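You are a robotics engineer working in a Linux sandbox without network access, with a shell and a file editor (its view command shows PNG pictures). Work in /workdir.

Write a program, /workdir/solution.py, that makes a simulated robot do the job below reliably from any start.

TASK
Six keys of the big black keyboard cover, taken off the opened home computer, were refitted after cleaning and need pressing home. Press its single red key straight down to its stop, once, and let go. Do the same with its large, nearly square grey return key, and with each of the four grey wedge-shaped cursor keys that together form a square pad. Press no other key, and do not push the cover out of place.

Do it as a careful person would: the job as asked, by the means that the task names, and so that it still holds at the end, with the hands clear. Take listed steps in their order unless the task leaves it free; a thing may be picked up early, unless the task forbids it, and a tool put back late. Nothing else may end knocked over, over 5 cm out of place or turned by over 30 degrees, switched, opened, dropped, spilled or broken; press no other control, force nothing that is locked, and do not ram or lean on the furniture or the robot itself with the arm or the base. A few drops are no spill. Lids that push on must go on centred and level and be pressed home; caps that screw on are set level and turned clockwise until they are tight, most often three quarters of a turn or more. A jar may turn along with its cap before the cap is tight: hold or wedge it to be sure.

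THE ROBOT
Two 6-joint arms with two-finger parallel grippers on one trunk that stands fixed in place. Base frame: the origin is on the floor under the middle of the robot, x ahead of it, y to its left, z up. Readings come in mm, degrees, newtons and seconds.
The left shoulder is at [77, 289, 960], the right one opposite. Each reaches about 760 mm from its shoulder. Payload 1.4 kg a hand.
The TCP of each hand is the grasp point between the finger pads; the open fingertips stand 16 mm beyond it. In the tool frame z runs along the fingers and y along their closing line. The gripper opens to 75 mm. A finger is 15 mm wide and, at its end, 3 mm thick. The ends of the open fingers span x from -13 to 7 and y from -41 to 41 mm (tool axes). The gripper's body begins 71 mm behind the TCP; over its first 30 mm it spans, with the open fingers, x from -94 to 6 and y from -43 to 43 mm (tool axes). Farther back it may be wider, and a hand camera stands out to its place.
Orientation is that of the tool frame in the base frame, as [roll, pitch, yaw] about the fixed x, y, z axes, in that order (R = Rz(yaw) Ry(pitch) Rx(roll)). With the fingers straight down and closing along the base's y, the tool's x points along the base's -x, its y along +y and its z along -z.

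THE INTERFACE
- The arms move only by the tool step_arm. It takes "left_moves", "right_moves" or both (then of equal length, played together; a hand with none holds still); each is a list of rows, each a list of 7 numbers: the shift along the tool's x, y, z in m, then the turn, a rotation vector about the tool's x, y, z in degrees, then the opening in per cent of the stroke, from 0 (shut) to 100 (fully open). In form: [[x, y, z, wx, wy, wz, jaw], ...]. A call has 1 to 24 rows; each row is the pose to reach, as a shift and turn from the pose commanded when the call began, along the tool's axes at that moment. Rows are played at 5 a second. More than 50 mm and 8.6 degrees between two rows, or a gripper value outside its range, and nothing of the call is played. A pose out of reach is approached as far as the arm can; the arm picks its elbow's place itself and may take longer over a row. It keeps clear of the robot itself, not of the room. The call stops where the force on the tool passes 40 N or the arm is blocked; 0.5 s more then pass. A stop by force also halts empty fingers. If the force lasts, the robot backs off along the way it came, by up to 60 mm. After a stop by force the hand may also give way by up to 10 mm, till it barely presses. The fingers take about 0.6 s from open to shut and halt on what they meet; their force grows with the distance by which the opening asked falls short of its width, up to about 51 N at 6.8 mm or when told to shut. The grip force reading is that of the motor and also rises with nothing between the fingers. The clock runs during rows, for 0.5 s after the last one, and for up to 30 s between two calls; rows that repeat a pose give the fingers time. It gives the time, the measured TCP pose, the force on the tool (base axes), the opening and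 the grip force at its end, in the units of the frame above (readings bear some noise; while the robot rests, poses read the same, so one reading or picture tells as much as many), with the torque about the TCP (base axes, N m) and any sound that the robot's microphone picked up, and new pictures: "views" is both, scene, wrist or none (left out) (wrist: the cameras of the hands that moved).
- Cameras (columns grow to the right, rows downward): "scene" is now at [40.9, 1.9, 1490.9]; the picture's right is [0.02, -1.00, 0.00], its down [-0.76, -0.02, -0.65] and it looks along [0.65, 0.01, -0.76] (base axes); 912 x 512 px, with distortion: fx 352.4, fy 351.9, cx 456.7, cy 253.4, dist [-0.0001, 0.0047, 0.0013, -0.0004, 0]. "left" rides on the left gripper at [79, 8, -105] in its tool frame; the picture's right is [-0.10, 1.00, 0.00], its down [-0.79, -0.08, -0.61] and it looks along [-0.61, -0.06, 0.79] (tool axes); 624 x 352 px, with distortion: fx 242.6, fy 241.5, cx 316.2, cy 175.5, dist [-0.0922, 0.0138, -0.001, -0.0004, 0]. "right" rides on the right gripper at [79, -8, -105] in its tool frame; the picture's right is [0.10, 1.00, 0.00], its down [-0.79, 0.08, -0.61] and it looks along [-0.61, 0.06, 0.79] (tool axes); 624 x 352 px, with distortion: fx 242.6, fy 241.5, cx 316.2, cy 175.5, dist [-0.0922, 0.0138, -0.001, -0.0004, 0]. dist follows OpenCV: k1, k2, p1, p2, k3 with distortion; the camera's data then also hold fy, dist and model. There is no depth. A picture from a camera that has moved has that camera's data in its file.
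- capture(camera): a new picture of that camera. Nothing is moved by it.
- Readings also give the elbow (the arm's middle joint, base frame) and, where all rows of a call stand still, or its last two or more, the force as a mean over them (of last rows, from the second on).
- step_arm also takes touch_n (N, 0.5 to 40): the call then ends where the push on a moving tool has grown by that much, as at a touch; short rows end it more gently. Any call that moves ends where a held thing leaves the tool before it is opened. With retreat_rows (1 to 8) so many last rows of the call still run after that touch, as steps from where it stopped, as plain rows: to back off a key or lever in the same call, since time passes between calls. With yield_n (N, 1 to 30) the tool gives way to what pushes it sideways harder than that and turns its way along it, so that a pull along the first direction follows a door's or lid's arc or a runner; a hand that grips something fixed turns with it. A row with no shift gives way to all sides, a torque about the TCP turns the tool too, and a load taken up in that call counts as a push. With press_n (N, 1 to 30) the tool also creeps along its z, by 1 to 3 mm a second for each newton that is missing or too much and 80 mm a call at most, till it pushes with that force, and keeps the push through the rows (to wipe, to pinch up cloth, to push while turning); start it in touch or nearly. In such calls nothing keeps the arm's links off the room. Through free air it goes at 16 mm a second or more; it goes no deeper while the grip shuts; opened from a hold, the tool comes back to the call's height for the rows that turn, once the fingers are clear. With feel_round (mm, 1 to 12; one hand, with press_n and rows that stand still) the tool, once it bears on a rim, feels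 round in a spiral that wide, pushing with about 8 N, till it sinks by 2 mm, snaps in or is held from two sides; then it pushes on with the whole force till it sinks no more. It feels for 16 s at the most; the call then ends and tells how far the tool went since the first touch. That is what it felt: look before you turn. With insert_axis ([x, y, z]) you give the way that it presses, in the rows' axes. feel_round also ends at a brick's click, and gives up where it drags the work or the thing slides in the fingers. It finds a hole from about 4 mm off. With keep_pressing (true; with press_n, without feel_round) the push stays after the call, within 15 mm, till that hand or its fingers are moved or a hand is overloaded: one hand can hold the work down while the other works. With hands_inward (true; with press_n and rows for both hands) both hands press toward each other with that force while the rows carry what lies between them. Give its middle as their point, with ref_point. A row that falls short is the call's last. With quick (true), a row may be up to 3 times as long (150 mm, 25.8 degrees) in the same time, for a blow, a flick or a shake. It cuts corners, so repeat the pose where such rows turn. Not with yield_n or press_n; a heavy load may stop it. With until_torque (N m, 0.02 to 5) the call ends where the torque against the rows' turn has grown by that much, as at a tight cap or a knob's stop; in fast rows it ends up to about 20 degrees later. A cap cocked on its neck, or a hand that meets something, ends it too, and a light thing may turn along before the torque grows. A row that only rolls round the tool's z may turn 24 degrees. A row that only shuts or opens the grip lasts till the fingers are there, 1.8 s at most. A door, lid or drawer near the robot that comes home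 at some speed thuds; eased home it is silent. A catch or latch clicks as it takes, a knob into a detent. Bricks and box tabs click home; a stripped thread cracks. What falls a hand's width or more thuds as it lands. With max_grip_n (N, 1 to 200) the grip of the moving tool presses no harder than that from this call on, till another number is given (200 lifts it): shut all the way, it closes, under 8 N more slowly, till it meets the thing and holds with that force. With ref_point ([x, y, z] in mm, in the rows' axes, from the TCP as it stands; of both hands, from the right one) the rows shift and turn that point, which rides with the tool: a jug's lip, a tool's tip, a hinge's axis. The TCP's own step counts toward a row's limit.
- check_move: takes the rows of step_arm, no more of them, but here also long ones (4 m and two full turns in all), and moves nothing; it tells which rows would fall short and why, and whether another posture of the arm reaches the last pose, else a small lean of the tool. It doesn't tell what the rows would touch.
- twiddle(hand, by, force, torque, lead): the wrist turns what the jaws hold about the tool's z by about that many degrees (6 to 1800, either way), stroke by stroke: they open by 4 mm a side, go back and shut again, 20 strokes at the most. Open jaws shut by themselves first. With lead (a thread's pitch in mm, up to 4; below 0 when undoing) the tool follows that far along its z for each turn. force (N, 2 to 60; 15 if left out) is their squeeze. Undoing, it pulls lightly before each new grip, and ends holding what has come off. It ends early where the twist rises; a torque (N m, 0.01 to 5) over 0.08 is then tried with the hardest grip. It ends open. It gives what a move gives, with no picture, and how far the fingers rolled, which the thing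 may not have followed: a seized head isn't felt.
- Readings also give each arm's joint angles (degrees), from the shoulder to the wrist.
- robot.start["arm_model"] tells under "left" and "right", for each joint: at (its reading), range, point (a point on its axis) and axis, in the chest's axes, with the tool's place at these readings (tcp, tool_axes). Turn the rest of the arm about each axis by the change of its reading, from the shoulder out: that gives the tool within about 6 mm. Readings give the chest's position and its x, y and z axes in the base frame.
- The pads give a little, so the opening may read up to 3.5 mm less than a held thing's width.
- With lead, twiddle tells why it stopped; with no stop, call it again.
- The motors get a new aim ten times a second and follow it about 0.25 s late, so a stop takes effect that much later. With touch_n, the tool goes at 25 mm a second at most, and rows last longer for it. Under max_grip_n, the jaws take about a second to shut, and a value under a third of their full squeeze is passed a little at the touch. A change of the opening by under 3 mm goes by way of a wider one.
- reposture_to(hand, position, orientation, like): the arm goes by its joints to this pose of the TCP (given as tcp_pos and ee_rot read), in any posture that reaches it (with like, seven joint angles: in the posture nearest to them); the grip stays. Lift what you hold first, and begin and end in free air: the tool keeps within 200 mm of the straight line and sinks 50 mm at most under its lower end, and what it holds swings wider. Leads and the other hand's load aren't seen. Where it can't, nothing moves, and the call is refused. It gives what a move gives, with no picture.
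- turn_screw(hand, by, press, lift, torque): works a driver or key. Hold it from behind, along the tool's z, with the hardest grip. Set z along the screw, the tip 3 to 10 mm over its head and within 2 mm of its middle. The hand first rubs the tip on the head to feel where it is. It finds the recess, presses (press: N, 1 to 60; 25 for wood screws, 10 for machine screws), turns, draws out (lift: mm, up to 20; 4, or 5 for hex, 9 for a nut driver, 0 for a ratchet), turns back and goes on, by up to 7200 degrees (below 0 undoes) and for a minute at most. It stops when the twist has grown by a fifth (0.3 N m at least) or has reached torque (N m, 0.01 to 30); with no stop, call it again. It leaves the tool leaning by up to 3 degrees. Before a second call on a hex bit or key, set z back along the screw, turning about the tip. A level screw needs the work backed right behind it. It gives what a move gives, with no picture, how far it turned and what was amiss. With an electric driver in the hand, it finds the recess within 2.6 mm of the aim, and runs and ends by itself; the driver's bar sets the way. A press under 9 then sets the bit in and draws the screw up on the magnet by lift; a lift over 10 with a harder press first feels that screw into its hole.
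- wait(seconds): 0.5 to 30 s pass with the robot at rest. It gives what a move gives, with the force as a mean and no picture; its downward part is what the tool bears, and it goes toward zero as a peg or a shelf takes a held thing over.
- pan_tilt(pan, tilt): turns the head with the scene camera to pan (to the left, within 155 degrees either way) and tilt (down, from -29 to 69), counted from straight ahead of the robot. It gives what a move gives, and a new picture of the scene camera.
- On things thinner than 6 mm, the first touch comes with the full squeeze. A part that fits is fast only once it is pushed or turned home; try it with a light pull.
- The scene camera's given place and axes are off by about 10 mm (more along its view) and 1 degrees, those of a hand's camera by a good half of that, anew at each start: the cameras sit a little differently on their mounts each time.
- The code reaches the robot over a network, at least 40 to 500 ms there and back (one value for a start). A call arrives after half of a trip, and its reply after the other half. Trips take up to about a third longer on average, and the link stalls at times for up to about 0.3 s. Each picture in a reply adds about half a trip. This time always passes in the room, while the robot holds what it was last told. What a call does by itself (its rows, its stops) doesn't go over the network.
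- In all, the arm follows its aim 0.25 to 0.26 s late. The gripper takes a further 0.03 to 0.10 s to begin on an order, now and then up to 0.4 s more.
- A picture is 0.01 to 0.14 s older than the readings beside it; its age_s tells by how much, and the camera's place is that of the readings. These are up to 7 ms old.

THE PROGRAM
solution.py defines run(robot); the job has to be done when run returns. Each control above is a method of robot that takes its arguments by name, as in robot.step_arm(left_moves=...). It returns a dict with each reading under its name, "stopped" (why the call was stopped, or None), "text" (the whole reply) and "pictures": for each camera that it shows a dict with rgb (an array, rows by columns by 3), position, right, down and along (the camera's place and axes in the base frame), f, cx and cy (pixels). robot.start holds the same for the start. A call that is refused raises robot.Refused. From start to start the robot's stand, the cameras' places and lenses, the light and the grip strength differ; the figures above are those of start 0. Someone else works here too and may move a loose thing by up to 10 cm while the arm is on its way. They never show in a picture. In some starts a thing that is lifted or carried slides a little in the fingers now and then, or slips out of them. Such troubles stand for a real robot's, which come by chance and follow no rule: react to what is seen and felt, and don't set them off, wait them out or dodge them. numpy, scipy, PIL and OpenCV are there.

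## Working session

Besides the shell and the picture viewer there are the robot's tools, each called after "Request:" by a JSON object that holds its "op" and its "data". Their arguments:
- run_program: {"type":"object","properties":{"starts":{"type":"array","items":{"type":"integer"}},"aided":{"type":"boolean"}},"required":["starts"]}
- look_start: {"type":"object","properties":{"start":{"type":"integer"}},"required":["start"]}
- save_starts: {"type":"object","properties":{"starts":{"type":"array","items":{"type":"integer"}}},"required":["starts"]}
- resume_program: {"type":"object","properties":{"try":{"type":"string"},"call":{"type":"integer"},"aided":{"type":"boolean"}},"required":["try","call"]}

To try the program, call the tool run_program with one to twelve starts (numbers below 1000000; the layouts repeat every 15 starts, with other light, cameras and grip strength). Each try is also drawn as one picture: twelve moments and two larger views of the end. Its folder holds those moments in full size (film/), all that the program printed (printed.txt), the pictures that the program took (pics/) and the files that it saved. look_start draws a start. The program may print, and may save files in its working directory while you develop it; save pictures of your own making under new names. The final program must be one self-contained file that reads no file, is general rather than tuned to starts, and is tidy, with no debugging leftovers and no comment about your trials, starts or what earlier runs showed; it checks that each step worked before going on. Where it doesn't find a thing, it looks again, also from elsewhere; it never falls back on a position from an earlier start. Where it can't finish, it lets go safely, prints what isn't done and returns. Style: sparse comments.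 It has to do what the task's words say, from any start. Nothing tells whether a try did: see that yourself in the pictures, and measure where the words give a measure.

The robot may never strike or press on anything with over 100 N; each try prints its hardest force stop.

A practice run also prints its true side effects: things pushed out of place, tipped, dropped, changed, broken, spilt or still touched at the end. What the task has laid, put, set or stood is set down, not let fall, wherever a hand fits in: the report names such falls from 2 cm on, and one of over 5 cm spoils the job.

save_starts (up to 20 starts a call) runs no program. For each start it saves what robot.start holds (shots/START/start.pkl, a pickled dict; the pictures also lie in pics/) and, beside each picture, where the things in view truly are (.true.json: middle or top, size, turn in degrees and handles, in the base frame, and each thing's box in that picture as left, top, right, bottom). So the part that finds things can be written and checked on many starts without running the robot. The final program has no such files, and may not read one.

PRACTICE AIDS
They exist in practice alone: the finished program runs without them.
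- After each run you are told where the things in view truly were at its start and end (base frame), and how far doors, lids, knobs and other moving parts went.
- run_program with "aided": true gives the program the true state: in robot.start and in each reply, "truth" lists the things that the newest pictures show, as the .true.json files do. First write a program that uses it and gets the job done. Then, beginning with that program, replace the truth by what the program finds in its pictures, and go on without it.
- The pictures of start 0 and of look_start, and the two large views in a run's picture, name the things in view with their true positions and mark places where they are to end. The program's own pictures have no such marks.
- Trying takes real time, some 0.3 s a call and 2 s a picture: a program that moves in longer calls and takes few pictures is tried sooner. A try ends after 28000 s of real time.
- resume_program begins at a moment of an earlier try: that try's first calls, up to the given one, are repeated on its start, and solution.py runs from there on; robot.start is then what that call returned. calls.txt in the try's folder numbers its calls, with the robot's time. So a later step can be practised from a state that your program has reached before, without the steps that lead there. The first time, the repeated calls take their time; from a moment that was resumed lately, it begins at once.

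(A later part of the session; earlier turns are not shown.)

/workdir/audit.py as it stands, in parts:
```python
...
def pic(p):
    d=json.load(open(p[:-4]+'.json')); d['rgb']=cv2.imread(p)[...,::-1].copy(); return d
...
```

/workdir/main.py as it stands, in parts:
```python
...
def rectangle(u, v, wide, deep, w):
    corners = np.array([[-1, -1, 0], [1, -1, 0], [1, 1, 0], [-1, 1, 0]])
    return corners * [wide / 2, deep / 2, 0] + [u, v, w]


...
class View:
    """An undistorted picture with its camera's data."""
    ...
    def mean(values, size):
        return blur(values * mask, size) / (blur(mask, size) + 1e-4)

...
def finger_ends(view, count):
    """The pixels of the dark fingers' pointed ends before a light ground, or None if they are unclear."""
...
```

Request:
{"op": "run_program", "data": {"starts": [105,106,107,108,109,110,111,112,113,114]}}

```text
start 105: the program ran to its end; ended at 185 s after 49 calls; force stops 0; side effects: none; picture: runs/015_start105/film.png
truly, at the start (base frame, mm): computer second stop key middle [669.0, -13.0, 802.0], slid to -0.0 (shut 0.0, open 4.0); computer return key middle [619.0, -52.0, 790.0], slid to -0.0 (shut 0.0, open 4.0); computer cursor up key middle [685.0, -75.0, 793.0], slid to -0.0 (shut 0.0, open 4.0); computer cursor right key middle [685.0, -106.0, 789.0], slid to -0.0 (shut 0.0, open 4.0); computer cursor down key middle [654.0, -106.0, 785.0], slid to -0.0 (shut 0.0, open 4.0); computer cursor left key middle [654.0, -75.0, 789.0], slid to -0.0 (shut 0.0, open 4.0); computer second shift key middle [415.0, 108.0, 784.0], slid to -0.0 (shut 0.0, open 4.0); computer ctrl key middle [425.0, 125.0, 788.0], slid to -0.0 (shut 0.0, open 4.0); computer tab key middle [438.0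, 138.0, 791.0], slid to -0.0 (shut 0.0, open 4.0); computer letter a key middle [443.0, 106.0, 788.0], slid to -0.0 (shut 0.0, open 4.0); computer letter z key middle [437.0, 86.0, 784.0], slid to -0.0 (shut 0.0, open 4.0); computer caps key middle [429.0, 68.0, 780.0], slid to -0.0 (shut 0.0, open 4.0); computer esc key middle [458.0, 145.0, 795.0], slid to -0.0 (shut 0.0, open 4.0); computer letter q key middle [457.0, 120.0, 791.0], slid to -0.0 (shut 0.0, open 4.0); computer letter s key middle [457.0, 93.0, 788.0], slid to -0.0 (shut 0.0, open 4.0); computer letter x key middle [451.0, 73.0, 784.0], slid to -0.0 (shut 0.0, open 4.0)
truly, at the end (base frame, mm): computer second stop key middle [670.0, -13.0, 802.0], slid to -0.0 (shut 0.0, open 4.0); computer return key middle [620.0, -52.0, 790.0], slid to -0.0 (shut 0.0, open 4.0); computer cursor up key middle [686.0, -74.0, 793.0], slid to -0.0 (shut 0.0, open 4.0); computer cursor right key middle [686.0, -105.0, 789.0], slid to -0.0 (shut 0.0, open 4.0); computer cursor down key middle [655.0, -105.0, 785.0], slid to -0.0 (shut 0.0, open 4.0); computer cursor left key middle [655.0, -75.0, 789.0], slid to -0.0 (shut 0.0, open 4.0); video adapter cover middle [393.0, -421.0, 776.0], turned -37.0 degrees; game cartridge middle [412.0, 411.0, 758.0], turned -93.0 degrees; game cartridge middle [507.0, 413.0, 758.0], turned -92.0 degrees; opened home computer middle [503.0, -340.0, 789.0], turned -37.0 degrees; computer function one key middle [480.0, 173.0, 802.0], slid to -0.0 (shut 0.0, open 4.0); computer tab key middle [438.0, 138.0, 791.0], slid to -0.0 (shut 0.0, open 4.0); computer esc key middle [458.0, 145.0, 795.0], slid to -0.0 (shut 0.0, open 4.0); program cartridge middle [602.0, 406.0, 758.0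], turned -88.0 degrees; computer ctrl key middle [425.0, 125.0, 788.0], slid to -0.0 (shut 0.0, open 4.0); computer function two key middle [502.0, 152.0, 802.0], slid to -0.0 (shut 0.0, open 4.0)
truly, parts that move: computer second stop key slides from 0 (shut) to 4 (open) mm: -0 at the start, -0 to 3.5 on the way, -0 at the end; computer return key slides from 0 (shut) to 4 (open) mm: -0 at the start, -0 to 3.5 on the way, -0 at the end; computer cursor up key slides from 0 (shut) to 4 (open) mm: -0 at the start, -0 to 3.5 on the way, -0 at the end; computer cursor right key slides from 0 (shut) to 4 (open) mm: -0 at the start, -0 to 3.5 on the way, -0 at the end; computer cursor down key slides from 0 (shut) to 4 (open) mm: -0 at the start, -0 to 3.5 on the way, -0 at the end; computer cursor left key slides from 0 (shut) to 4 (open) mm: -0 at the start, -0 to 3.5 on the way, -0 at the end; computer second shift key slides from 0 (shut) to 4 (open) mm: -0 at the start, -0 to -0 on the way, -0 at the end; computer ctrl key slides from 0 (shut) to 4 (open) mm: -0 at the start, -0 to -0 on the way, -0 at the end
All six keys were pressed to their stops and let go.

start 106: the program ran to its end; ended at 186 s after 53 calls; force stops 0; side effects: none; picture: runs/015_start106/film.png
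truly, at the start (base frame, mm): computer second stop key middle [619.0, 87.0, 802.0], slid to -0.0 (shut 0.0, open 4.0); computer return key middle [569.0, 48.0, 790.0], slid to -0.0 (shut 0.0, open 4.0); computer cursor up key middle [635.0, 25.0, 793.0], slid to -0.0 (shut 0.0, open 4.0); computer cursor right key middle [635.0, -6.0, 789.0], slid to -0.0 (shut 0.0, open 4.0); computer cursor down key middle [605.0, -6.0, 785.0], slid to -0.0 (shut 0.0, open 4.0); computer cursor left key middle [604.0, 25.0, 789.0], slid to -0.0 (shut 0.0, open 4.0); computer second shift key middle [365.0, 208.0, 784.0], slid to -0.0 (shut 0.0, open 4.0); computer ctrl key middle [375.0, 225.0, 788.0], slid to -0.0 (shut 0.0, open 4.0); computer letter z key middle [387.0, 186.0, 784.0], slid to -0.0 (shut 0.0, open 4.0); computer caps key middle [379.0, 168.0, 780.0], slid to -0.0 (shut 0.0, open 4.0); computer letter a key middle [394.0, 206.0, 788.0], slid to -0.0 (shut 0.0, open 4.0); computer tab key middle [388.0, 238.0, 791.0], slid to -0.0 (shut 0.0, open 4.0); computer letter q key middle [407.0, 220.0, 791.0], slid to -0.0 (shut 0.0, open 4.0); computer letter x key middle [401.0, 173.0, 784.0], slid to -0.0 (shut 0.0, open 4.0); computer letter s key middle [407.0, 193.0, 788.0], slid to -0.0 (shut 0.0, open 4.0); computer code key middle [396.0, 151.0, 780.0], slid to -0.0 (shut 0.0, open 4.0)
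truly, at the end (base frame, mm): computer second stop key middle [620.0, 87.0, 802.0], slid to -0.0 (shut 0.0, open 4.0); computer return key middle [569.0, 48.0, 790.0], slid to -0.0 (shut 0.0, open 4.0); computer cursor up key middle [636.0, 26.0, 793.0], slid to -0.0 (shut 0.0, open 4.0); computer cursor right key middle [636.0, -5.0, 789.0], slid to -0.0 (shut 0.0, open 4.0); computer cursor down key middle [605.0, -5.0, 785.0], slid to -0.0 (shut 0.0, open 4.0); computer cursor left key middle [605.0, 26.0, 789.0], slid to -0.0 (shut 0.0, open 4.0); video adapter cover middle [343.0, -321.0, 776.0], turned -37.0 degrees; game cartridge middle [362.0, 511.0, 758.0], turned -93.0 degrees; computer function one key middle [430.0, 273.0, 802.0], slid to -0.0 (shut 0.0, open 4.0); game cartridge middle [457.0, 513.0, 758.0], turned -92.0 degrees; computer tab key middle [388.0, 238.0, 791.0], slid to -0.0 (shut 0.0, open 4.0); computer esc key middle [408.0, 245.0, 795.0], slid to -0.0 (shut 0.0, open 4.0); computer ctrl key middle [375.0, 225.0, 788.0], slid to -0.0 (shut 0.0, open 4.0); computer function two key middle [452.0, 252.0, 802.0], slid to -0.0 (shut 0.0, open 4.0); computer second shift key middle [366.0, 208.0, 784.0], slid to -0.0 (shut 0.0, open 4.0); computer letter q key middle [407.0, 220.0, 791.0], slid to -0.0 (shut 0.0, open 4.0)
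truly, parts that move: computer second stop key slides from 0 (shut) to 4 (open) mm: -0 at the start, -0 to 3.5 on the way, -0 at the end; computer return key slides from 0 (shut) to 4 (open) mm: -0 at the start, -0 to 3.5 on the way, -0 at the end; computer cursor up key slides from 0 (shut) to 4 (open) mm: -0 at the start, -0 to 3.5 on the way, -0 at the end; computer cursor right key slides from 0 (shut) to 4 (open) mm: -0 at the start, -0 to 3.5 on the way, -0 at the end; computer cursor down key slides from 0 (shut) to 4 (open) mm: -0 at the start, -0 to 3.5 on the way, -0 at the end; computer cursor left key slides from 0 (shut) to 4 (open) mm: -0 at the start, -0 to 3.5 on the way, -0 at the end; computer second shift key slides from 0 (shut) to 4 (open) mm: -0 at the start, -0 to -0 on the way, -0 at the end; computer ctrl key slides from 0 (shut) to 4 (open) mm: -0 at the start, -0 to -0 on the way, -0 at the end
All six keys were pressed to their stops and let go.

start 107: the program ran to its end; ended at 185 s after 52 calls; force stops 0; side effects: none; picture: runs/015_start107/film.png
truly, at the start (base frame, mm): computer second stop key middle [619.0, 37.0, 802.0], slid to -0.0 (shut 0.0, open 4.0); computer return key middle [569.0, -2.0, 790.0], slid to -0.0 (shut 0.0, open 4.0); computer cursor up key middle [635.0, -25.0, 793.0], slid to -0.0 (shut 0.0, open 4.0); computer cursor right key middle [635.0, -56.0, 789.0], slid to -0.0 (shut 0.0, open 4.0); computer cursor down key middle [604.0, -56.0, 785.0], slid to -0.0 (shut 0.0, open 4.0); computer cursor left key middle [604.0, -25.0, 789.0], slid to -0.0 (shut 0.0, open 4.0); computer second shift key middle [365.0, 158.0, 784.0], slid to -0.0 (shut 0.0, open 4.0); computer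 ctrl key middle [375.0, 175.0, 788.0], slid to -0.0 (shut 0.0, open 4.0); computer tab key middle [388.0, 188.0, 791.0], slid to -0.0 (shut 0.0, open 4.0); computer letter a key middle [393.0, 156.0, 788.0], slid to -0.0 (shut 0.0, open 4.0); computer letter z key middle [387.0, 136.0, 784.0], slid to -0.0 (shut 0.0, open 4.0); computer caps key middle [379.0, 118.0, 780.0], slid to -0.0 (shut 0.0, open 4.0); computer letter q key middle [407.0, 170.0, 791.0], slid to -0.0 (shut 0.0, open 4.0); computer esc key middle [408.0, 195.0, 795.0], slid to -0.0 (shut 0.0, open 4.0); computer letter s key middle [407.0, 143.0, 788.0], slid to -0.0 (shut 0.0, open 4.0); computer letter x key middle [401.0, 123.0, 784.0], slid to -0.0 (shut 0.0, open 4.0)
truly, at the end (base frame, mm): computer second stop key middle [620.0, 37.0, 802.0], slid to -0.0 (shut 0.0, open 4.0); computer return key middle [569.0, -2.0, 790.0], slid to -0.0 (shut 0.0, open 4.0); computer cursor up key middle [636.0, -24.0, 793.0], slid to -0.0 (shut 0.0, open 4.0); computer cursor right key middle [636.0, -55.0, 789.0], slid to -0.0 (shut 0.0, open 4.0); computer cursor down key middle [605.0, -55.0, 785.0], slid to -0.0 (shut 0.0, open 4.0); computer cursor left key middle [605.0, -24.0, 789.0], slid to -0.0 (shut 0.0, open 4.0); video adapter cover middle [343.0, -371.0, 776.0], turned -37.0 degrees; game cartridge middle [362.0, 461.0, 758.0], turned -93.0 degrees; game cartridge middle [457.0, 463.0, 758.0], turned -92.0 degrees; opened home computer middle [453.0, -290.0, 789.0], turned -37.0 degrees; computer function one key middle [430.0, 223.0, 802.0], slid to -0.0 (shut 0.0, open 4.0); computer esc key middle [408.0, 195.0, 795.0], slid to -0.0 (shut 0.0, open 4.0); computer tab key middle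 [388.0, 188.0, 791.0], slid to -0.0 (shut 0.0, open 4.0); computer ctrl key middle [375.0, 175.0, 788.0], slid to -0.0 (shut 0.0, open 4.0); computer function two key middle [452.0, 202.0, 802.0], slid to -0.0 (shut 0.0, open 4.0); computer letter q key middle [407.0, 170.0, 791.0], slid to -0.0 (shut 0.0, open 4.0)
truly, parts that move: computer second stop key slides from 0 (shut) to 4 (open) mm: -0 at the start, -0 to 3.5 on the way, -0 at the end; computer return key slides from 0 (shut) to 4 (open) mm: -0 at the start, -0 to 3.5 on the way, -0 at the end; computer cursor up key slides from 0 (shut) to 4 (open) mm: -0 at the start, -0 to 3.5 on the way, -0 at the end; computer cursor right key slides from 0 (shut) to 4 (open) mm: -0 at the start, -0 to 3.5 on the way, -0 at the end; computer cursor down key slides from 0 (shut) to 4 (open) mm: -0 at the start, -0 to 3.5 on the way, -0 at the end; computer cursor left key slides from 0 (shut) to 4 (open) mm: -0 at the start, -0 to 3.5 on the way, -0 at the end; computer second shift key slides from 0 (shut) to 4 (open) mm: -0 at the start, -0 to -0 on the way, -0 at the end; computer ctrl key slides from 0 (shut) to 4 (open) mm: -0 at the start, -0 to -0 on the way, -0 at the end
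All six keys were pressed to their stops and let go.

start 108: the program ran to its end; ended at 175 s after 49 calls; force stops 0; side effects: none; picture: runs/015_start108/film.png
truly, at the start (base frame, mm): computer second stop key middle [669.0, -13.0, 802.0], slid to -0.0 (shut 0.0, open 4.0); computer return key middle [619.0, -52.0, 790.0], slid to -0.0 (shut 0.0, open 4.0); computer cursor up key middle [685.0, -75.0, 793.0], slid to -0.0 (shut 0.0, open 4.0); computer cursor right key middle [685.0, -106.0, 789.0], slid to -0.0 (shut 0.0, open 4.0); computer cursor down key middle [654.0, -106.0, 785.0], slid to -0.0 (shut 0.0, open 4.0); computer cursor left key middle [654.0, -75.0, 789.0], slid to -0.0 (shut 0.0, open 4.0); computer second shift key middle [415.0, 108.0, 784.0], slid to -0.0 (shut 0.0, open 4.0); computer ctrl key middle [425.0, 125.0, 788.0], slid to -0.0 (shut 0.0, open 4.0); computer caps key middle [429.0, 68.0, 780.0], slid to -0.0 (shut 0.0, open 4.0); computer letter z key middle [437.0, 86.0, 784.0], slid to -0.0 (shut 0.0, open 4.0); computer tab key middle [438.0, 138.0, 791.0], slid to -0.0 (shut 0.0, open 4.0); computer letter a key middle [443.0, 106.0, 788.0], slid to -0.0 (shut 0.0, open 4.0); computer letter x key middle [451.0, 73.0, 784.0], slid to -0.0 (shut 0.0, open 4.0); computer code key middle [446.0, 51.0, 780.0], slid to -0.0 (shut 0.0, open 4.0); computer letter s key middle [457.0, 93.0, 788.0], slid to -0.0 (shut 0.0, open 4.0); computer letter q key middle [457.0, 120.0, 791.0], slid to -0.0 (shut 0.0, open 4.0)
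truly, at the end (base frame, mm): computer second stop key middle [670.0, -13.0, 802.0], slid to -0.0 (shut 0.0, open 4.0); computer return key middle [619.0, -52.0, 790.0], slid to -0.0 (shut 0.0, open 4.0); computer cursor up key middle [686.0, -74.0, 793.0], slid to -0.0 (shut 0.0, open 4.0); computer cursor right key middle [686.0, -105.0, 789.0], slid to -0.0 (shut 0.0, open 4.0); computer cursor down key middle [655.0, -105.0, 785.0], slid to -0.0 (shut 0.0, open 4.0); computer cursor left key middle [655.0, -75.0, 789.0], slid to -0.0 (shut 0.0, open 4.0); video adapter cover middle [393.0, -421.0, 776.0], turned -37.0 degrees; game cartridge middle [412.0, 411.0, 758.0], turned -93.0 degrees; game cartridge middle [507.0, 413.0, 758.0], turned -92.0 degrees; opened home computer middle [503.0, -340.0, 789.0], turned -37.0 degrees; computer function one key middle [480.0, 173.0, 802.0], slid to -0.0 (shut 0.0, open 4.0); computer tab key middle [438.0, 138.0, 791.0], slid to -0.0 (shut 0.0, open 4.0); computer esc key middle [458.0, 145.0, 795.0], slid to -0.0 (shut 0.0, open 4.0); program cartridge middle [602.0, 406.0, 758.0], turned -88.0 degrees; computer ctrl key middle [425.0, 125.0, 788.0], slid to -0.0 (shut 0.0, open 4.0); computer function two key middle [502.0, 152.0, 802.0], slid to -0.0 (shut 0.0, open 4.0)
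truly, parts that move: computer second stop key slides from 0 (shut) to 4 (open) mm: -0 at the start, -0 to 3.5 on the way, -0 at the end; computer return key slides from 0 (shut) to 4 (open) mm: -0 at the start, -0 to 3.5 on the way, -0 at the end; computer cursor up key slides from 0 (shut) to 4 (open) mm: -0 at the start, -0 to 3.5 on the way, -0 at the end; computer cursor right key slides from 0 (shut) to 4 (open) mm: -0 at the start, -0 to 3.5 on the way, -0 at the end; computer cursor down key slides from 0 (shut) to 4 (open) mm: -0 at the start, -0 to 3.5 on the way, -0 at the end; computer cursor left key slides from 0 (shut) to 4 (open) mm: -0 at the start, -0 to 3.5 on the way, -0 at the end; computer second shift key slides from 0 (shut) to 4 (open) mm: -0 at the start, -0 to -0 on the way, -0 at the end; computer ctrl key slides from 0 (shut) to 4 (open) mm: -0 at the start, -0 to -0 on the way, -0 at the end
All six keys were pressed to their stops and let go.

start 109: the program ran to its end; ended at 172 s after 48 calls; force stops 0; side effects: none; picture: runs/015_start109/film.png
truly, at the start (base frame, mm): computer second stop key middle [619.0, 87.0, 802.0], slid to -0.0 (shut 0.0, open 4.0); computer return key middle [569.0, 48.0, 790.0], slid to -0.0 (shut 0.0, open 4.0); computer cursor up key middle [635.0, 25.0, 793.0], slid to -0.0 (shut 0.0, open 4.0); computer cursor right key middle [635.0, -6.0, 789.0], slid to -0.0 (shut 0.0, open 4.0); computer cursor down key middle [605.0, -6.0, 785.0], slid to -0.0 (shut 0.0, open 4.0); computer cursor left key middle [604.0, 25.0, 789.0], slid to -0.0 (shut 0.0, open 4.0); computer caps key middle [379.0, 168.0, 780.0], slid to -0.0 (shut 0.0, open 4.0); computer code key middle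 [396.0, 151.0, 780.0], slid to -0.0 (shut 0.0, open 4.0); computer letter z key middle [387.0, 186.0, 784.0], slid to -0.0 (shut 0.0, open 4.0); computer second shift key middle [365.0, 208.0, 784.0], slid to -0.0 (shut 0.0, open 4.0); computer letter x key middle [401.0, 173.0, 784.0], slid to -0.0 (shut 0.0, open 4.0); computer letter c key middle [414.0, 160.0, 784.0], slid to -0.0 (shut 0.0, open 4.0); computer letter a key middle [394.0, 206.0, 788.0], slid to -0.0 (shut 0.0, open 4.0); computer letter s key middle [407.0, 193.0, 788.0], slid to -0.0 (shut 0.0, open 4.0); computer ctrl key middle [375.0, 225.0, 788.0], slid to -0.0 (shut 0.0, open 4.0); computer letter d key middle [421.0, 180.0, 788.0], slid to -0.0 (shut 0.0, open 4.0)
truly, at the end (base frame, mm): computer second stop key middle [620.0, 87.0, 802.0], slid to -0.0 (shut 0.0, open 4.0); computer return key middle [569.0, 48.0, 790.0], slid to -0.0 (shut 0.0, open 4.0); computer cursor up key middle [636.0, 26.0, 793.0], slid to -0.0 (shut 0.0, open 4.0); computer cursor right key middle [636.0, -5.0, 789.0], slid to -0.0 (shut 0.0, open 4.0); computer cursor down key middle [605.0, -5.0, 785.0], slid to -0.0 (shut 0.0, open 4.0); computer cursor left key middle [605.0, 25.0, 789.0], slid to -0.0 (shut 0.0, open 4.0); video adapter cover middle [343.0, -321.0, 776.0], turned -37.0 degrees; game cartridge middle [362.0, 511.0, 758.0], turned -93.0 degrees; computer function one key middle [430.0, 273.0, 802.0], slid to -0.0 (shut 0.0, open 4.0); computer tab key middle [388.0, 238.0, 791.0], slid to -0.0 (shut 0.0, open 4.0); game cartridge middle [457.0, 513.0, 758.0], turned -92.0 degrees; computer esc key middle [408.0, 245.0, 795.0], slid to -0.0 (shut 0.0, open 4.0); computer ctrl key middle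 [375.0, 225.0, 788.0], slid to -0.0 (shut 0.0, open 4.0); computer function two key middle [452.0, 252.0, 802.0], slid to -0.0 (shut 0.0, open 4.0); computer second shift key middle [366.0, 208.0, 784.0], slid to -0.0 (shut 0.0, open 4.0); computer letter q key middle [407.0, 220.0, 791.0], slid to -0.0 (shut 0.0, open 4.0)
truly, parts that move: computer second stop key slides from 0 (shut) to 4 (open) mm: -0 at the start, -0 to 3.5 on the way, -0 at the end; computer return key slides from 0 (shut) to 4 (open) mm: -0 at the start, -0 to 3.5 on the way, -0 at the end; computer cursor up key slides from 0 (shut) to 4 (open) mm: -0 at the start, -0 to 3.5 on the way, -0 at the end; computer cursor right key slides from 0 (shut) to 4 (open) mm: -0 at the start, -0 to 3.5 on the way, -0 at the end; computer cursor down key slides from 0 (shut) to 4 (open) mm: -0 at the start, -0 to 3.5 on the way, -0 at the end; computer cursor left key slides from 0 (shut) to 4 (open) mm: -0 at the start, -0 to 3.5 on the way, -0 at the end; computer caps key slides from 0 (shut) to 4 (open) mm: -0 at the start, -0 to -0 on the way, -0 at the end; computer code key slides from 0 (shut) to 4 (open) mm: -0 at the start, -0 to -0 on the way, -0 at the end
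All six keys were pressed to their stops and let go.

start 110: the program ran to its end; ended at 174 s after 50 calls; force stops 0; side effects: none; picture: runs/015_start110/film.png
truly, at the start (base frame, mm): computer second stop key middle [619.0, 37.0, 802.0], slid to -0.0 (shut 0.0, open 4.0); computer return key middle [569.0, -2.0, 790.0], slid to -0.0 (shut 0.0, open 4.0); computer cursor up key middle [635.0, -25.0, 793.0], slid to -0.0 (shut 0.0, open 4.0); computer cursor right key middle [635.0, -56.0, 789.0], slid to -0.0 (shut 0.0, open 4.0); computer cursor down key middle [604.0, -56.0, 785.0], slid to -0.0 (shut 0.0, open 4.0); computer cursor left key middle [604.0, -25.0, 789.0], slid to -0.0 (shut 0.0, open 4.0); computer second shift key middle [365.0, 158.0, 784.0], slid to -0.0 (shut 0.0, open 4.0); computer caps key middle [379.0, 118.0, 780.0], slid to -0.0 (shut 0.0, open 4.0); computer ctrl key middle [375.0, 175.0, 788.0], slid to -0.0 (shut 0.0, open 4.0); computer letter z key middle [387.0, 136.0, 784.0], slid to -0.0 (shut 0.0, open 4.0); computer letter a key middle [393.0, 156.0, 788.0], slid to -0.0 (shut 0.0, open 4.0); computer code key middle [396.0, 101.0, 780.0], slid to -0.0 (shut 0.0, open 4.0); computer letter x key middle [401.0, 123.0, 784.0], slid to -0.0 (shut 0.0, open 4.0); computer tab key middle [388.0, 188.0, 791.0], slid to -0.0 (shut 0.0, open 4.0); computer letter s key middle [407.0, 143.0, 788.0], slid to -0.0 (shut 0.0, open 4.0); computer letter q key middle [407.0, 170.0, 791.0], slid to -0.0 (shut 0.0, open 4.0)
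truly, at the end (base frame, mm): computer second stop key middle [620.0, 37.0, 802.0], slid to -0.0 (shut 0.0, open 4.0); computer return key middle [569.0, -2.0, 790.0], slid to -0.0 (shut 0.0, open 4.0); computer cursor up key middle [636.0, -24.0, 793.0], slid to -0.0 (shut 0.0, open 4.0); computer cursor right key middle [636.0, -55.0, 789.0], slid to -0.0 (shut 0.0, open 4.0); computer cursor down key middle [605.0, -55.0, 785.0], slid to -0.0 (shut 0.0, open 4.0); computer cursor left key middle [605.0, -25.0, 789.0], slid to -0.0 (shut 0.0, open 4.0); video adapter cover middle [343.0, -371.0, 776.0], turned -37.0 degrees; game cartridge middle [362.0, 461.0, 758.0], turned -93.0 degrees; game cartridge middle [457.0, 463.0, 758.0], turned -92.0 degrees; opened home computer middle [453.0, -290.0, 789.0], turned -37.0 degrees; computer function one key middle [430.0, 223.0, 802.0], slid to -0.0 (shut 0.0, open 4.0); computer tab key middle [388.0, 188.0, 791.0], slid to -0.0 (shut 0.0, open 4.0); computer esc key middle [408.0, 195.0, 795.0], slid to -0.0 (shut 0.0, open 4.0); computer ctrl key middle [375.0, 175.0, 788.0], slid to -0.0 (shut 0.0, open 4.0); computer function two key middle [452.0, 202.0, 802.0], slid to -0.0 (shut 0.0, open 4.0); computer letter q key middle [407.0, 170.0, 791.0], slid to -0.0 (shut 0.0, open 4.0)
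truly, parts that move: computer second stop key slides from 0 (shut) to 4 (open) mm: -0 at the start, -0 to 3.5 on the way, -0 at the end; computer return key slides from 0 (shut) to 4 (open) mm: -0 at the start, -0 to 3.5 on the way, -0 at the end; computer cursor up key slides from 0 (shut) to 4 (open) mm: -0 at the start, -0 to 3.5 on the way, -0 at the end; computer cursor right key slides from 0 (shut) to 4 (open) mm: -0 at the start, -0 to 3.5 on the way, -0 at the end; computer cursor down key slides from 0 (shut) to 4 (open) mm: -0 at the start, -0 to 3.5 on the way, -0 at the end; computer cursor left key slides from 0 (shut) to 4 (open) mm: -0 at the start, -0 to 3.5 on the way, -0 at the end; computer second shift key slides from 0 (shut) to 4 (open) mm: -0 at the start, -0 to -0 on the way, -0 at the end; computer caps key slides from 0 (shut) to 4 (open) mm: -0 at the start, -0 to -0 on the way, -0 at the end
All six keys were pressed to their stops and let go.

start 111: the program ran to its end; ended at 192 s after 48 calls; force stops 0; side effects: none; picture: runs/015_start111/film.png
truly, at the start (base frame, mm): computer second stop key middle [669.0, -13.0, 802.0], slid to -0.0 (shut 0.0, open 4.0); computer return key middle [619.0, -52.0, 790.0], slid to -0.0 (shut 0.0, open 4.0); computer cursor up key middle [685.0, -75.0, 793.0], slid to -0.0 (shut 0.0, open 4.0); computer cursor right key middle [685.0, -106.0, 789.0], slid to -0.0 (shut 0.0, open 4.0); computer cursor down key middle [654.0, -106.0, 785.0], slid to -0.0 (shut 0.0, open 4.0); computer cursor left key middle [654.0, -75.0, 789.0], slid to -0.0 (shut 0.0, open 4.0); computer second shift key middle [415.0, 108.0, 784.0], slid to -0.0 (shut 0.0, open 4.0); computer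 ctrl key middle [425.0, 125.0, 788.0], slid to -0.0 (shut 0.0, open 4.0); computer tab key middle [438.0, 138.0, 791.0], slid to -0.0 (shut 0.0, open 4.0); computer letter a key middle [443.0, 106.0, 788.0], slid to -0.0 (shut 0.0, open 4.0); computer letter z key middle [437.0, 86.0, 784.0], slid to -0.0 (shut 0.0, open 4.0); computer esc key middle [458.0, 145.0, 795.0], slid to -0.0 (shut 0.0, open 4.0); computer caps key middle [429.0, 68.0, 780.0], slid to -0.0 (shut 0.0, open 4.0); computer letter q key middle [457.0, 120.0, 791.0], slid to -0.0 (shut 0.0, open 4.0); computer letter s key middle [457.0, 93.0, 788.0], slid to -0.0 (shut 0.0, open 4.0); computer letter x key middle [451.0, 73.0, 784.0], slid to -0.0 (shut 0.0, open 4.0)
truly, at the end (base frame, mm): computer second stop key middle [670.0, -13.0, 802.0], slid to -0.0 (shut 0.0, open 4.0); computer return key middle [620.0, -52.0, 790.0], slid to -0.0 (shut 0.0, open 4.0); computer cursor up key middle [686.0, -74.0, 793.0], slid to -0.0 (shut 0.0, open 4.0); computer cursor right key middle [686.0, -105.0, 789.0], slid to -0.0 (shut 0.0, open 4.0); computer cursor down key middle [655.0, -105.0, 785.0], slid to -0.0 (shut 0.0, open 4.0); computer cursor left key middle [655.0, -75.0, 789.0], slid to -0.0 (shut 0.0, open 4.0); video adapter cover middle [393.0, -421.0, 776.0], turned -37.0 degrees; game cartridge middle [412.0, 411.0, 758.0], turned -93.0 degrees; game cartridge middle [507.0, 413.0, 758.0], turned -92.0 degrees; opened home computer middle [503.0, -340.0, 789.0], turned -37.0 degrees; computer function one key middle [480.0, 173.0, 802.0], slid to -0.0 (shut 0.0, open 4.0); computer tab key middle [438.0, 138.0, 791.0], slid to -0.0 (shut 0.0, open 4.0); computer esc key middle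 [458.0, 145.0, 795.0], slid to -0.0 (shut 0.0, open 4.0); computer ctrl key middle [425.0, 125.0, 788.0], slid to -0.0 (shut 0.0, open 4.0); program cartridge middle [602.0, 406.0, 758.0], turned -88.0 degrees; computer function two key middle [502.0, 152.0, 802.0], slid to -0.0 (shut 0.0, open 4.0)
truly, parts that move: computer second stop key slides from 0 (shut) to 4 (open) mm: -0 at the start, -0 to 3.5 on the way, -0 at the end; computer return key slides from 0 (shut) to 4 (open) mm: -0 at the start, -0 to 3.5 on the way, -0 at the end; computer cursor up key slides from 0 (shut) to 4 (open) mm: -0 at the start, -0 to 3.5 on the way, -0 at the end; computer cursor right key slides from 0 (shut) to 4 (open) mm: -0 at the start, -0 to 3.5 on the way, -0 at the end; computer cursor down key slides from 0 (shut) to 4 (open) mm: -0 at the start, -0 to 3.5 on the way, -0 at the end; computer cursor left key slides from 0 (shut) to 4 (open) mm: -0 at the start, -0 to 3.5 on the way, -0 at the end; computer second shift key slides from 0 (shut) to 4 (open) mm: -0 at the start, -0 to -0 on the way, -0 at the end; computer ctrl key slides from 0 (shut) to 4 (open) mm: -0 at the start, -0 to -0 on the way, -0 at the end
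All six keys were pressed to their stops and let go.

start 112: the program ran to its end; ended at 157 s after 62 calls; force stops 0; side effects: none; picture: runs/015_start112/film.png
truly, at the start (base frame, mm): computer second stop key middle [619.0, 87.0, 802.0], slid to -0.0 (shut 0.0, open 4.0); computer return key middle [569.0, 48.0, 790.0], slid to -0.0 (shut 0.0, open 4.0); computer cursor up key middle [635.0, 25.0, 793.0], slid to -0.0 (shut 0.0, open 4.0); computer cursor right key middle [635.0, -6.0, 789.0], slid to -0.0 (shut 0.0, open 4.0); computer cursor down key middle [605.0, -6.0, 785.0], slid to -0.0 (shut 0.0, open 4.0); computer cursor left key middle [604.0, 25.0, 789.0], slid to -0.0 (shut 0.0, open 4.0); computer caps key middle [379.0, 168.0, 780.0], slid to -0.0 (shut 0.0, open 4.0); computer code key middle [396.0, 151.0, 780.0], slid to -0.0 (shut 0.0, open 4.0); computer letter z key middle [387.0, 186.0, 784.0], slid to -0.0 (shut 0.0, open 4.0); computer second shift key middle [365.0, 208.0, 784.0], slid to -0.0 (shut 0.0, open 4.0); computer letter x key middle [401.0, 173.0, 784.0], slid to -0.0 (shut 0.0, open 4.0); computer letter c key middle [414.0, 160.0, 784.0], slid to -0.0 (shut 0.0, open 4.0); computer letter a key middle [394.0, 206.0, 788.0], slid to -0.0 (shut 0.0, open 4.0); computer letter s key middle [407.0, 193.0, 788.0], slid to -0.0 (shut 0.0, open 4.0); computer ctrl key middle [375.0, 225.0, 788.0], slid to -0.0 (shut 0.0, open 4.0); computer letter d key middle [421.0, 180.0, 788.0], slid to -0.0 (shut 0.0, open 4.0)
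truly, at the end (base frame, mm): computer second stop key middle [619.0, 87.0, 802.0], slid to -0.0 (shut 0.0, open 4.0); computer return key middle [569.0, 48.0, 790.0], slid to -0.0 (shut 0.0, open 4.0); computer cursor up key middle [635.0, 25.0, 793.0], slid to -0.0 (shut 0.0, open 4.0); computer cursor right key middle [635.0, -6.0, 789.0], slid to -0.0 (shut 0.0, open 4.0); computer cursor down key middle [605.0, -6.0, 785.0], slid to -0.0 (shut 0.0, open 4.0); computer cursor left key middle [604.0, 25.0, 789.0], slid to -0.0 (shut 0.0, open 4.0); game cartridge middle [362.0, 511.0, 758.0], turned -93.0 degrees; video adapter cover middle [343.0, -321.0, 776.0], turned -37.0 degrees; computer function one key middle [430.0, 273.0, 802.0], slid to -0.0 (shut 0.0, open 4.0); game cartridge middle [457.0, 513.0, 758.0], turned -92.0 degrees; computer tab key middle [388.0, 238.0, 791.0], slid to -0.0 (shut 0.0, open 4.0); computer esc key middle [408.0, 245.0, 795.0], slid to -0.0 (shut 0.0, open 4.0); computer ctrl key middle [375.0, 225.0, 788.0], slid to -0.0 (shut 0.0, open 4.0); computer function two key middle [451.0, 252.0, 802.0], slid to -0.0 (shut 0.0, open 4.0); computer second shift key middle [365.0, 208.0, 784.0], slid to -0.0 (shut 0.0, open 4.0); computer letter q key middle [407.0, 220.0, 791.0], slid to -0.0 (shut 0.0, open 4.0)
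truly, parts that move: computer second stop key slides from 0 (shut) to 4 (open) mm: -0 at the start, -0 to -0 on the way, -0 at the end; computer return key slides from 0 (shut) to 4 (open) mm: -0 at the start, -0 to -0 on the way, -0 at the end; computer cursor up key slides from 0 (shut) to 4 (open) mm: -0 at the start, -0 to -0 on the way, -0 at the end; computer cursor right key slides from 0 (shut) to 4 (open) mm: -0 at the start, -0 to -0 on the way, -0 at the end; computer cursor down key slides from 0 (shut) to 4 (open) mm: -0 at the start, -0 to -0 on the way, -0 at the end; computer cursor left key slides from 0 (shut) to 4 (open) mm: -0 at the start, -0 to -0 on the way, -0 at the end; computer caps key slides from 0 (shut) to 4 (open) mm: -0 at the start, -0 to -0 on the way, -0 at the end; computer code key slides from 0 (shut) to 4 (open) mm: -0 at the start, -0 to -0 on the way, -0 at the end
Trouble: the fingertips could not be made out
Trouble: the fingertips could not be made out
Trouble: the fingertips could not be made out
Not done: the red key was not pressed.
Not done: the return key was not pressed.
Not done: the cursor up key was not pressed.
Not done: the cursor right key was not pressed.
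Not done: the cursor down key was not pressed.
Not done: the cursor left key was not pressed.

start 113: the program ran to its end; ended at 172 s after 50 calls; force stops 0; side effects: none; picture: runs/015_start113/film.png
truly, at the start (base frame, mm): computer second stop key middle [619.0, 37.0, 802.0], slid to -0.0 (shut 0.0, open 4.0); computer return key middle [569.0, -2.0, 790.0], slid to -0.0 (shut 0.0, open 4.0); computer cursor up key middle [635.0, -25.0, 793.0], slid to -0.0 (shut 0.0, open 4.0); computer cursor right key middle [635.0, -56.0, 789.0], slid to -0.0 (shut 0.0, open 4.0); computer cursor down key middle [604.0, -56.0, 785.0], slid to -0.0 (shut 0.0, open 4.0); computer cursor left key middle [604.0, -25.0, 789.0], slid to -0.0 (shut 0.0, open 4.0); game cartridge middle [362.0, 461.0, 758.0], turned -93.0 degrees; game cartridge middle [457.0, 463.0, 758.0], turned -92.0 degrees; computer space key middle [459.0, 40.0, 780.0], slid to -0.0 (shut 0.0, open 4.0); desk mat middle [499.0, -150.0, 751.0], turned -90.0 degrees; computer graph key middle [522.0, -22.0, 780.0], slid to -0.0 (shut 0.0, open 4.0); computer comma key middle [482.0, 43.0, 784.0], slid to -0.0 (shut 0.0, open 4.0); computer letter m key middle [469.0, 56.0, 784.0], slid to -0.0 (shut 0.0, open 4.0); computer stop key middle [496.0, 30.0, 784.0], slid to -0.0 (shut 0.0, open 4.0); computer letter n key middle [455.0, 70.0, 784.0], slid to -0.0 (shut 0.0, open 4.0); computer slash key middle [510.0, 16.0, 784.0], slid to -0.0 (shut 0.0, open 4.0)
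truly, at the end (base frame, mm): computer second stop key middle [620.0, 37.0, 802.0], slid to -0.0 (shut 0.0, open 4.0); computer return key middle [569.0, -2.0, 790.0], slid to -0.0 (shut 0.0, open 4.0); computer cursor up key middle [635.0, -24.0, 793.0], slid to -0.0 (shut 0.0, open 4.0); computer cursor right key middle [636.0, -55.0, 789.0], slid to -0.0 (shut 0.0, open 4.0); computer cursor down key middle [605.0, -55.0, 785.0], slid to -0.0 (shut 0.0, open 4.0); computer cursor left key middle [605.0, -25.0, 789.0], slid to -0.0 (shut 0.0, open 4.0); video adapter cover middle [343.0, -371.0, 776.0], turned -37.0 degrees; game cartridge middle [362.0, 461.0, 758.0], turned -93.0 degrees; game cartridge middle [457.0, 463.0, 758.0], turned -92.0 degrees; opened home computer middle [453.0, -290.0, 789.0], turned -37.0 degrees; computer function one key middle [430.0, 223.0, 802.0], slid to -0.0 (shut 0.0, open 4.0); computer esc key middle [408.0, 195.0, 795.0], slid to -0.0 (shut 0.0, open 4.0); computer tab key middle [388.0, 188.0, 791.0], slid to -0.0 (shut 0.0, open 4.0); computer ctrl key middle [375.0, 175.0, 788.0], slid to -0.0 (shut 0.0, open 4.0); computer function two key middle [452.0, 202.0, 802.0], slid to -0.0 (shut 0.0, open 4.0); computer letter q key middle [407.0, 170.0, 791.0], slid to -0.0 (shut 0.0, open 4.0)
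truly, parts that move: computer second stop key slides from 0 (shut) to 4 (open) mm: -0 at the start, -0 to 3.5 on the way, -0 at the end; computer return key slides from 0 (shut) to 4 (open) mm: -0 at the start, -0 to 3.5 on the way, -0 at the end; computer cursor up key slides from 0 (shut) to 4 (open) mm: -0 at the start, -0 to 3.5 on the way, -0 at the end; computer cursor right key slides from 0 (shut) to 4 (open) mm: -0 at the start, -0 to 3.5 on the way, -0 at the end; computer cursor down key slides from 0 (shut) to 4 (open) mm: -0 at the start, -0 to 3.5 on the way, -0 at the end; computer cursor left key slides from 0 (shut) to 4 (open) mm: -0 at the start, -0 to 3.5 on the way, -0 at the end; computer space key slides from 0 (shut) to 4 (open) mm: -0 at the start, -0 to -0 on the way, -0 at the end; computer graph key slides from 0 (shut) to 4 (open) mm: -0 at the start, -0 to -0 on the way, -0 at the end
All six keys were pressed to their stops and let go.

start 114: the program ran to its end; ended at 179 s after 52 calls; force stops 0; side effects: none; picture: runs/015_start114/film.png
truly, at the start (base frame, mm): computer second stop key middle [669.0, -13.0, 802.0], slid to -0.0 (shut 0.0, open 4.0); computer return key middle [619.0, -52.0, 790.0], slid to -0.0 (shut 0.0, open 4.0); computer cursor up key middle [685.0, -75.0, 793.0], slid to -0.0 (shut 0.0, open 4.0); computer cursor right key middle [685.0, -106.0, 789.0], slid to -0.0 (shut 0.0, open 4.0); computer cursor down key middle [654.0, -106.0, 785.0], slid to -0.0 (shut 0.0, open 4.0); computer cursor left key middle [654.0, -75.0, 789.0], slid to -0.0 (shut 0.0, open 4.0); computer second shift key middle [415.0, 108.0, 784.0], slid to -0.0 (shut 0.0, open 4.0); computer ctrl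 key middle [425.0, 125.0, 788.0], slid to -0.0 (shut 0.0, open 4.0); computer caps key middle [429.0, 68.0, 780.0], slid to -0.0 (shut 0.0, open 4.0); computer letter z key middle [437.0, 86.0, 784.0], slid to -0.0 (shut 0.0, open 4.0); computer tab key middle [438.0, 138.0, 791.0], slid to -0.0 (shut 0.0, open 4.0); computer letter a key middle [443.0, 106.0, 788.0], slid to -0.0 (shut 0.0, open 4.0); computer letter x key middle [451.0, 73.0, 784.0], slid to -0.0 (shut 0.0, open 4.0); computer code key middle [446.0, 51.0, 780.0], slid to -0.0 (shut 0.0, open 4.0); computer letter q key middle [457.0, 120.0, 791.0], slid to -0.0 (shut 0.0, open 4.0); computer letter s key middle [457.0, 93.0, 788.0], slid to -0.0 (shut 0.0, open 4.0)
truly, at the end (base frame, mm): computer second stop key middle [670.0, -13.0, 802.0], slid to -0.0 (shut 0.0, open 4.0); computer return key middle [619.0, -52.0, 790.0], slid to -0.0 (shut 0.0, open 4.0); computer cursor up key middle [686.0, -74.0, 793.0], slid to -0.0 (shut 0.0, open 4.0); computer cursor right key middle [686.0, -105.0, 789.0], slid to -0.0 (shut 0.0, open 4.0); computer cursor down key middle [655.0, -105.0, 785.0], slid to -0.0 (shut 0.0, open 4.0); computer cursor left key middle [655.0, -75.0, 789.0], slid to -0.0 (shut 0.0, open 4.0); video adapter cover middle [393.0, -421.0, 776.0], turned -37.0 degrees; game cartridge middle [412.0, 411.0, 758.0], turned -93.0 degrees; game cartridge middle [507.0, 413.0, 758.0], turned -92.0 degrees; opened home computer middle [503.0, -340.0, 789.0], turned -37.0 degrees; computer function one key middle [480.0, 173.0, 802.0], slid to -0.0 (shut 0.0, open 4.0); computer tab key middle [438.0, 138.0, 791.0], slid to -0.0 (shut 0.0, open 4.0); computer esc key middle [458.0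, 145.0, 795.0], slid to -0.0 (shut 0.0, open 4.0); program cartridge middle [602.0, 406.0, 758.0], turned -88.0 degrees; computer ctrl key middle [425.0, 125.0, 788.0], slid to -0.0 (shut 0.0, open 4.0); computer function two key middle [502.0, 152.0, 802.0], slid to -0.0 (shut 0.0, open 4.0)
truly, parts that move: computer second stop key slides from 0 (shut) to 4 (open) mm: -0 at the start, -0 to 3.5 on the way, -0 at the end; computer return key slides from 0 (shut) to 4 (open) mm: -0 at the start, -0 to 3.5 on the way, -0 at the end; computer cursor up key slides from 0 (shut) to 4 (open) mm: -0 at the start, -0 to 3.5 on the way, -0 at the end; computer cursor right key slides from 0 (shut) to 4 (open) mm: -0 at the start, -0 to 3.5 on the way, -0 at the end; computer cursor down key slides from 0 (shut) to 4 (open) mm: -0 at the start, -0 to 3.5 on the way, -0 at the end; computer cursor left key slides from 0 (shut) to 4 (open) mm: -0 at the start, -0 to 3.5 on the way, -0 at the end; computer second shift key slides from 0 (shut) to 4 (open) mm: -0 at the start, -0 to -0 on the way, -0 at the end; computer ctrl key slides from 0 (shut) to 4 (open) mm: -0 at the start, -0 to -0 on the way, -0 at the end
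All six keys were pressed to their stops and let go.
```

```bash
cd /workdir && ls runs/015_start112/pics | grep png | tr '\n' ' '; cat > t24.py <<'EOF'
import sys, glob, os, numpy as np, cv2
import main as M
from audit import pic
fs=sorted(glob.glob('runs/015_start112/pics/*right.png'))[1:13]
ims=[]
for p in fs:
    v=M.View(pic(p))
    left, top = int(v.lens[0, 2]) - 115, int(v.lens[1, 2]) - 65
    w=v.rgb[top:top + 110, left:left + 230].mean(2)
    print(os.path.basename(p), v.lens[[0,1,0,1],[0,1,2,2]], 'light',np.median(w[:20]),'dark',np.percentile(w,2), M.finger_ends(v,2), M.finger_ends(v,1))
    im=np.clip(v.rgb,0,255).astype(np.uint8)[...,::-1].copy()
    cv2.rectangle(im,(left,top),(left+230,top+110),(0,0,255),1)
    ims.append(im)
cv2.imwrite('v/a.png',np.vstack([np.hstack(ims[i:i+2]) for i in range(0,6,2)]))
EOF
python3 t24.py
```

```text
000_left.png 000_right.png 000_scene.png 003_scene.png 006_right.png 007_right.png 009_right.png 011_right.png 013_right.png 015_right.png 017_right.png 018_right.png 021_right.png 022_right.png 025_right.png 026_right.png 029_scene.png 032_right.png 033_right.png 035_right.png 037_right.png 039_right.png 041_right.png 043_right.png 045_right.png 047_right.png 048_right.png 051_right.png 052_right.png 055_scene.png 058_right.png 059_right.png 061_right.png 063_right.png 065_right.png 066_right.png 069_right.png 070_right.png 072_right.png 074_right.png 076_right.png 077_right.png 006_right.png [242.6 241.5 316.2 175.5] light 198.66667 dark 48.666668 [[243.34325397 146.        ]
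 [366.29432271 157.        ]] None
007_right.png [242.6 241.5 316.2 175.5] light 172.0 dark 50.666668 None None
009_right.png [242.6 241.5 316.2 175.5] light 147.0 dark 31.333334 [[402.43125    140.25      ]
 [242.80288462 145.25      ]] None
011_right.png [242.6 241.5 316.2 175.5] light 150.0 dark 34.333332 None [[408.05523256 126.5       ]]
013_right.png [242.6 241.5 316.2 175.5] light 169.66666 dark 31.666666 None None
015_right.png [242.6 241.5 316.2 175.5] light 184.33333 dark 35.666668 [[304.9214135 151.25     ]
 [253.28125   161.       ]] None
017_right.png [242.6 241.5 316.2 175.5] light 239.66667 dark 34.333332 None None
018_right.png [242.6 241.5 316.2 175.5] light 237.5 dark 67.0 None None
021_right.png [242.6 241.5 316.2 175.5] light 174.33333 dark 32.333332 None None
022_right.png [242.6 241.5 316.2 175.5] light 178.33333 dark 30.666666 None [[305.83471074 151.        ]]
025_right.png [242.6 241.5 316.2 175.5] light 166.0 dark 46.333332 [[243.41977612 146.        ]
 [363.81980519 158.5       ]] None
026_right.png [242.6 241.5 316.2 175.5] light 166.33333 dark 80.333336 None None
```

View /workdir/v/a.png

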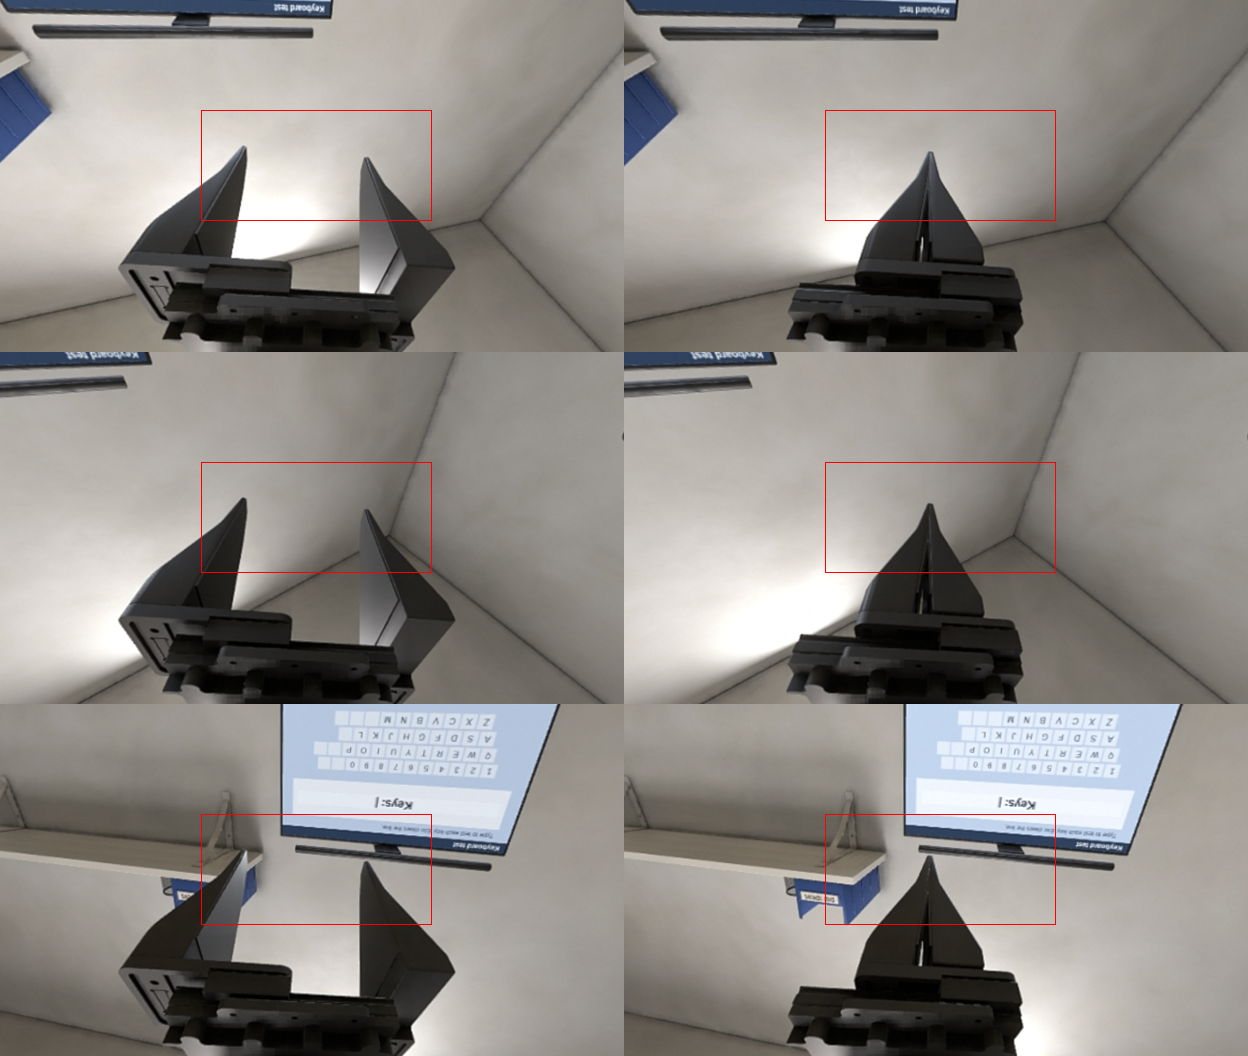

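```bash
cd /workdir && cat > t25.py <<'EOF'
import sys, glob, os, numpy as np, cv2
import main as M
from audit import pic
fs=sorted(glob.glob('runs/015_start112/pics/*right.png'))[1:13]
ims=[]
for p in fs:
    view=M.View(pic(p))
    zoom = 4
    left, top = int(view.lens[0, 2]) - 115, int(view.lens[1, 2]) - 65
    window = view.rgb[top:top + 110, left:left + 230].mean(2)
    window = cv2.resize(window, None, fx=zoom, fy=zoom, interpolation=cv2.INTER_CUBIC)
    light, dark = np.median(window[:20 * zoom]), np.percentile(window, 2)
    m=(window < (light + dark) / 2)
    _, labels, stats, _ = cv2.connectedComponentsWithStats(m.astype(np.uint8))
    print(os.path.basename(p),[(stats[l,:4]/4).tolist() for l in np.unique(labels[-1]) if l])
    im=np.clip(np.dstack([window]*3),0,255).astype(np.uint8)
    cs,_=cv2.findContours(m.astype(np.uint8),cv2.RETR_LIST,cv2.CHAIN_APPROX_NONE)
    cv2.drawContours(im,cs,-1,(0,0,255),2)
    ims.append(cv2.resize(im,None,fx=.5,fy=.5,interpolation=cv2.INTER_AREA))
cv2.imwrite('v/a.png',np.vstack([np.hstack(ims[i:i+2]) for i in range(0,12,2)]))
EOF
python3 t25.py
```

```text
006_right.png [[0.0, 36.5, 46.0, 73.5], [158.75, 47.5, 71.25, 62.5]]
007_right.png [[55.25, 41.75, 85.5, 68.25], [198.0, 92.0, 32.0, 18.0]]
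009_right.png [[116.25, 30.75, 113.75, 79.25], [0.0, 35.75, 45.75, 74.25]]
011_right.png [[55.25, 17.0, 174.75, 93.0], [205.75, 108.25, 1.25, 1.75], [210.25, 109.25, 2.0, 0.75]]
013_right.png [[0.0, 0.0, 62.0, 110.0], [158.75, 47.5, 57.75, 62.5]]
015_right.png [[54.5, 41.75, 85.5, 68.25], [0.0, 51.5, 55.5, 58.5]]
017_right.png [[0.0, 0.0, 230.0, 110.0], [140.0, 108.75, 1.25, 1.25]]
018_right.png [[0.0, 0.0, 230.0, 110.0]]
021_right.png [[0.0, 0.0, 60.0, 110.0], [158.75, 47.25, 56.75, 62.75]]
022_right.png [[55.0, 41.5, 85.5, 68.5]]
025_right.png [[0.0, 36.5, 46.25, 73.5], [158.5, 49.0, 71.5, 61.0]]
026_right.png [[53.25, 46.5, 89.25, 63.5], [143.5, 68.0, 86.5, 42.0], [0.0, 97.5, 51.75, 12.5]]
```

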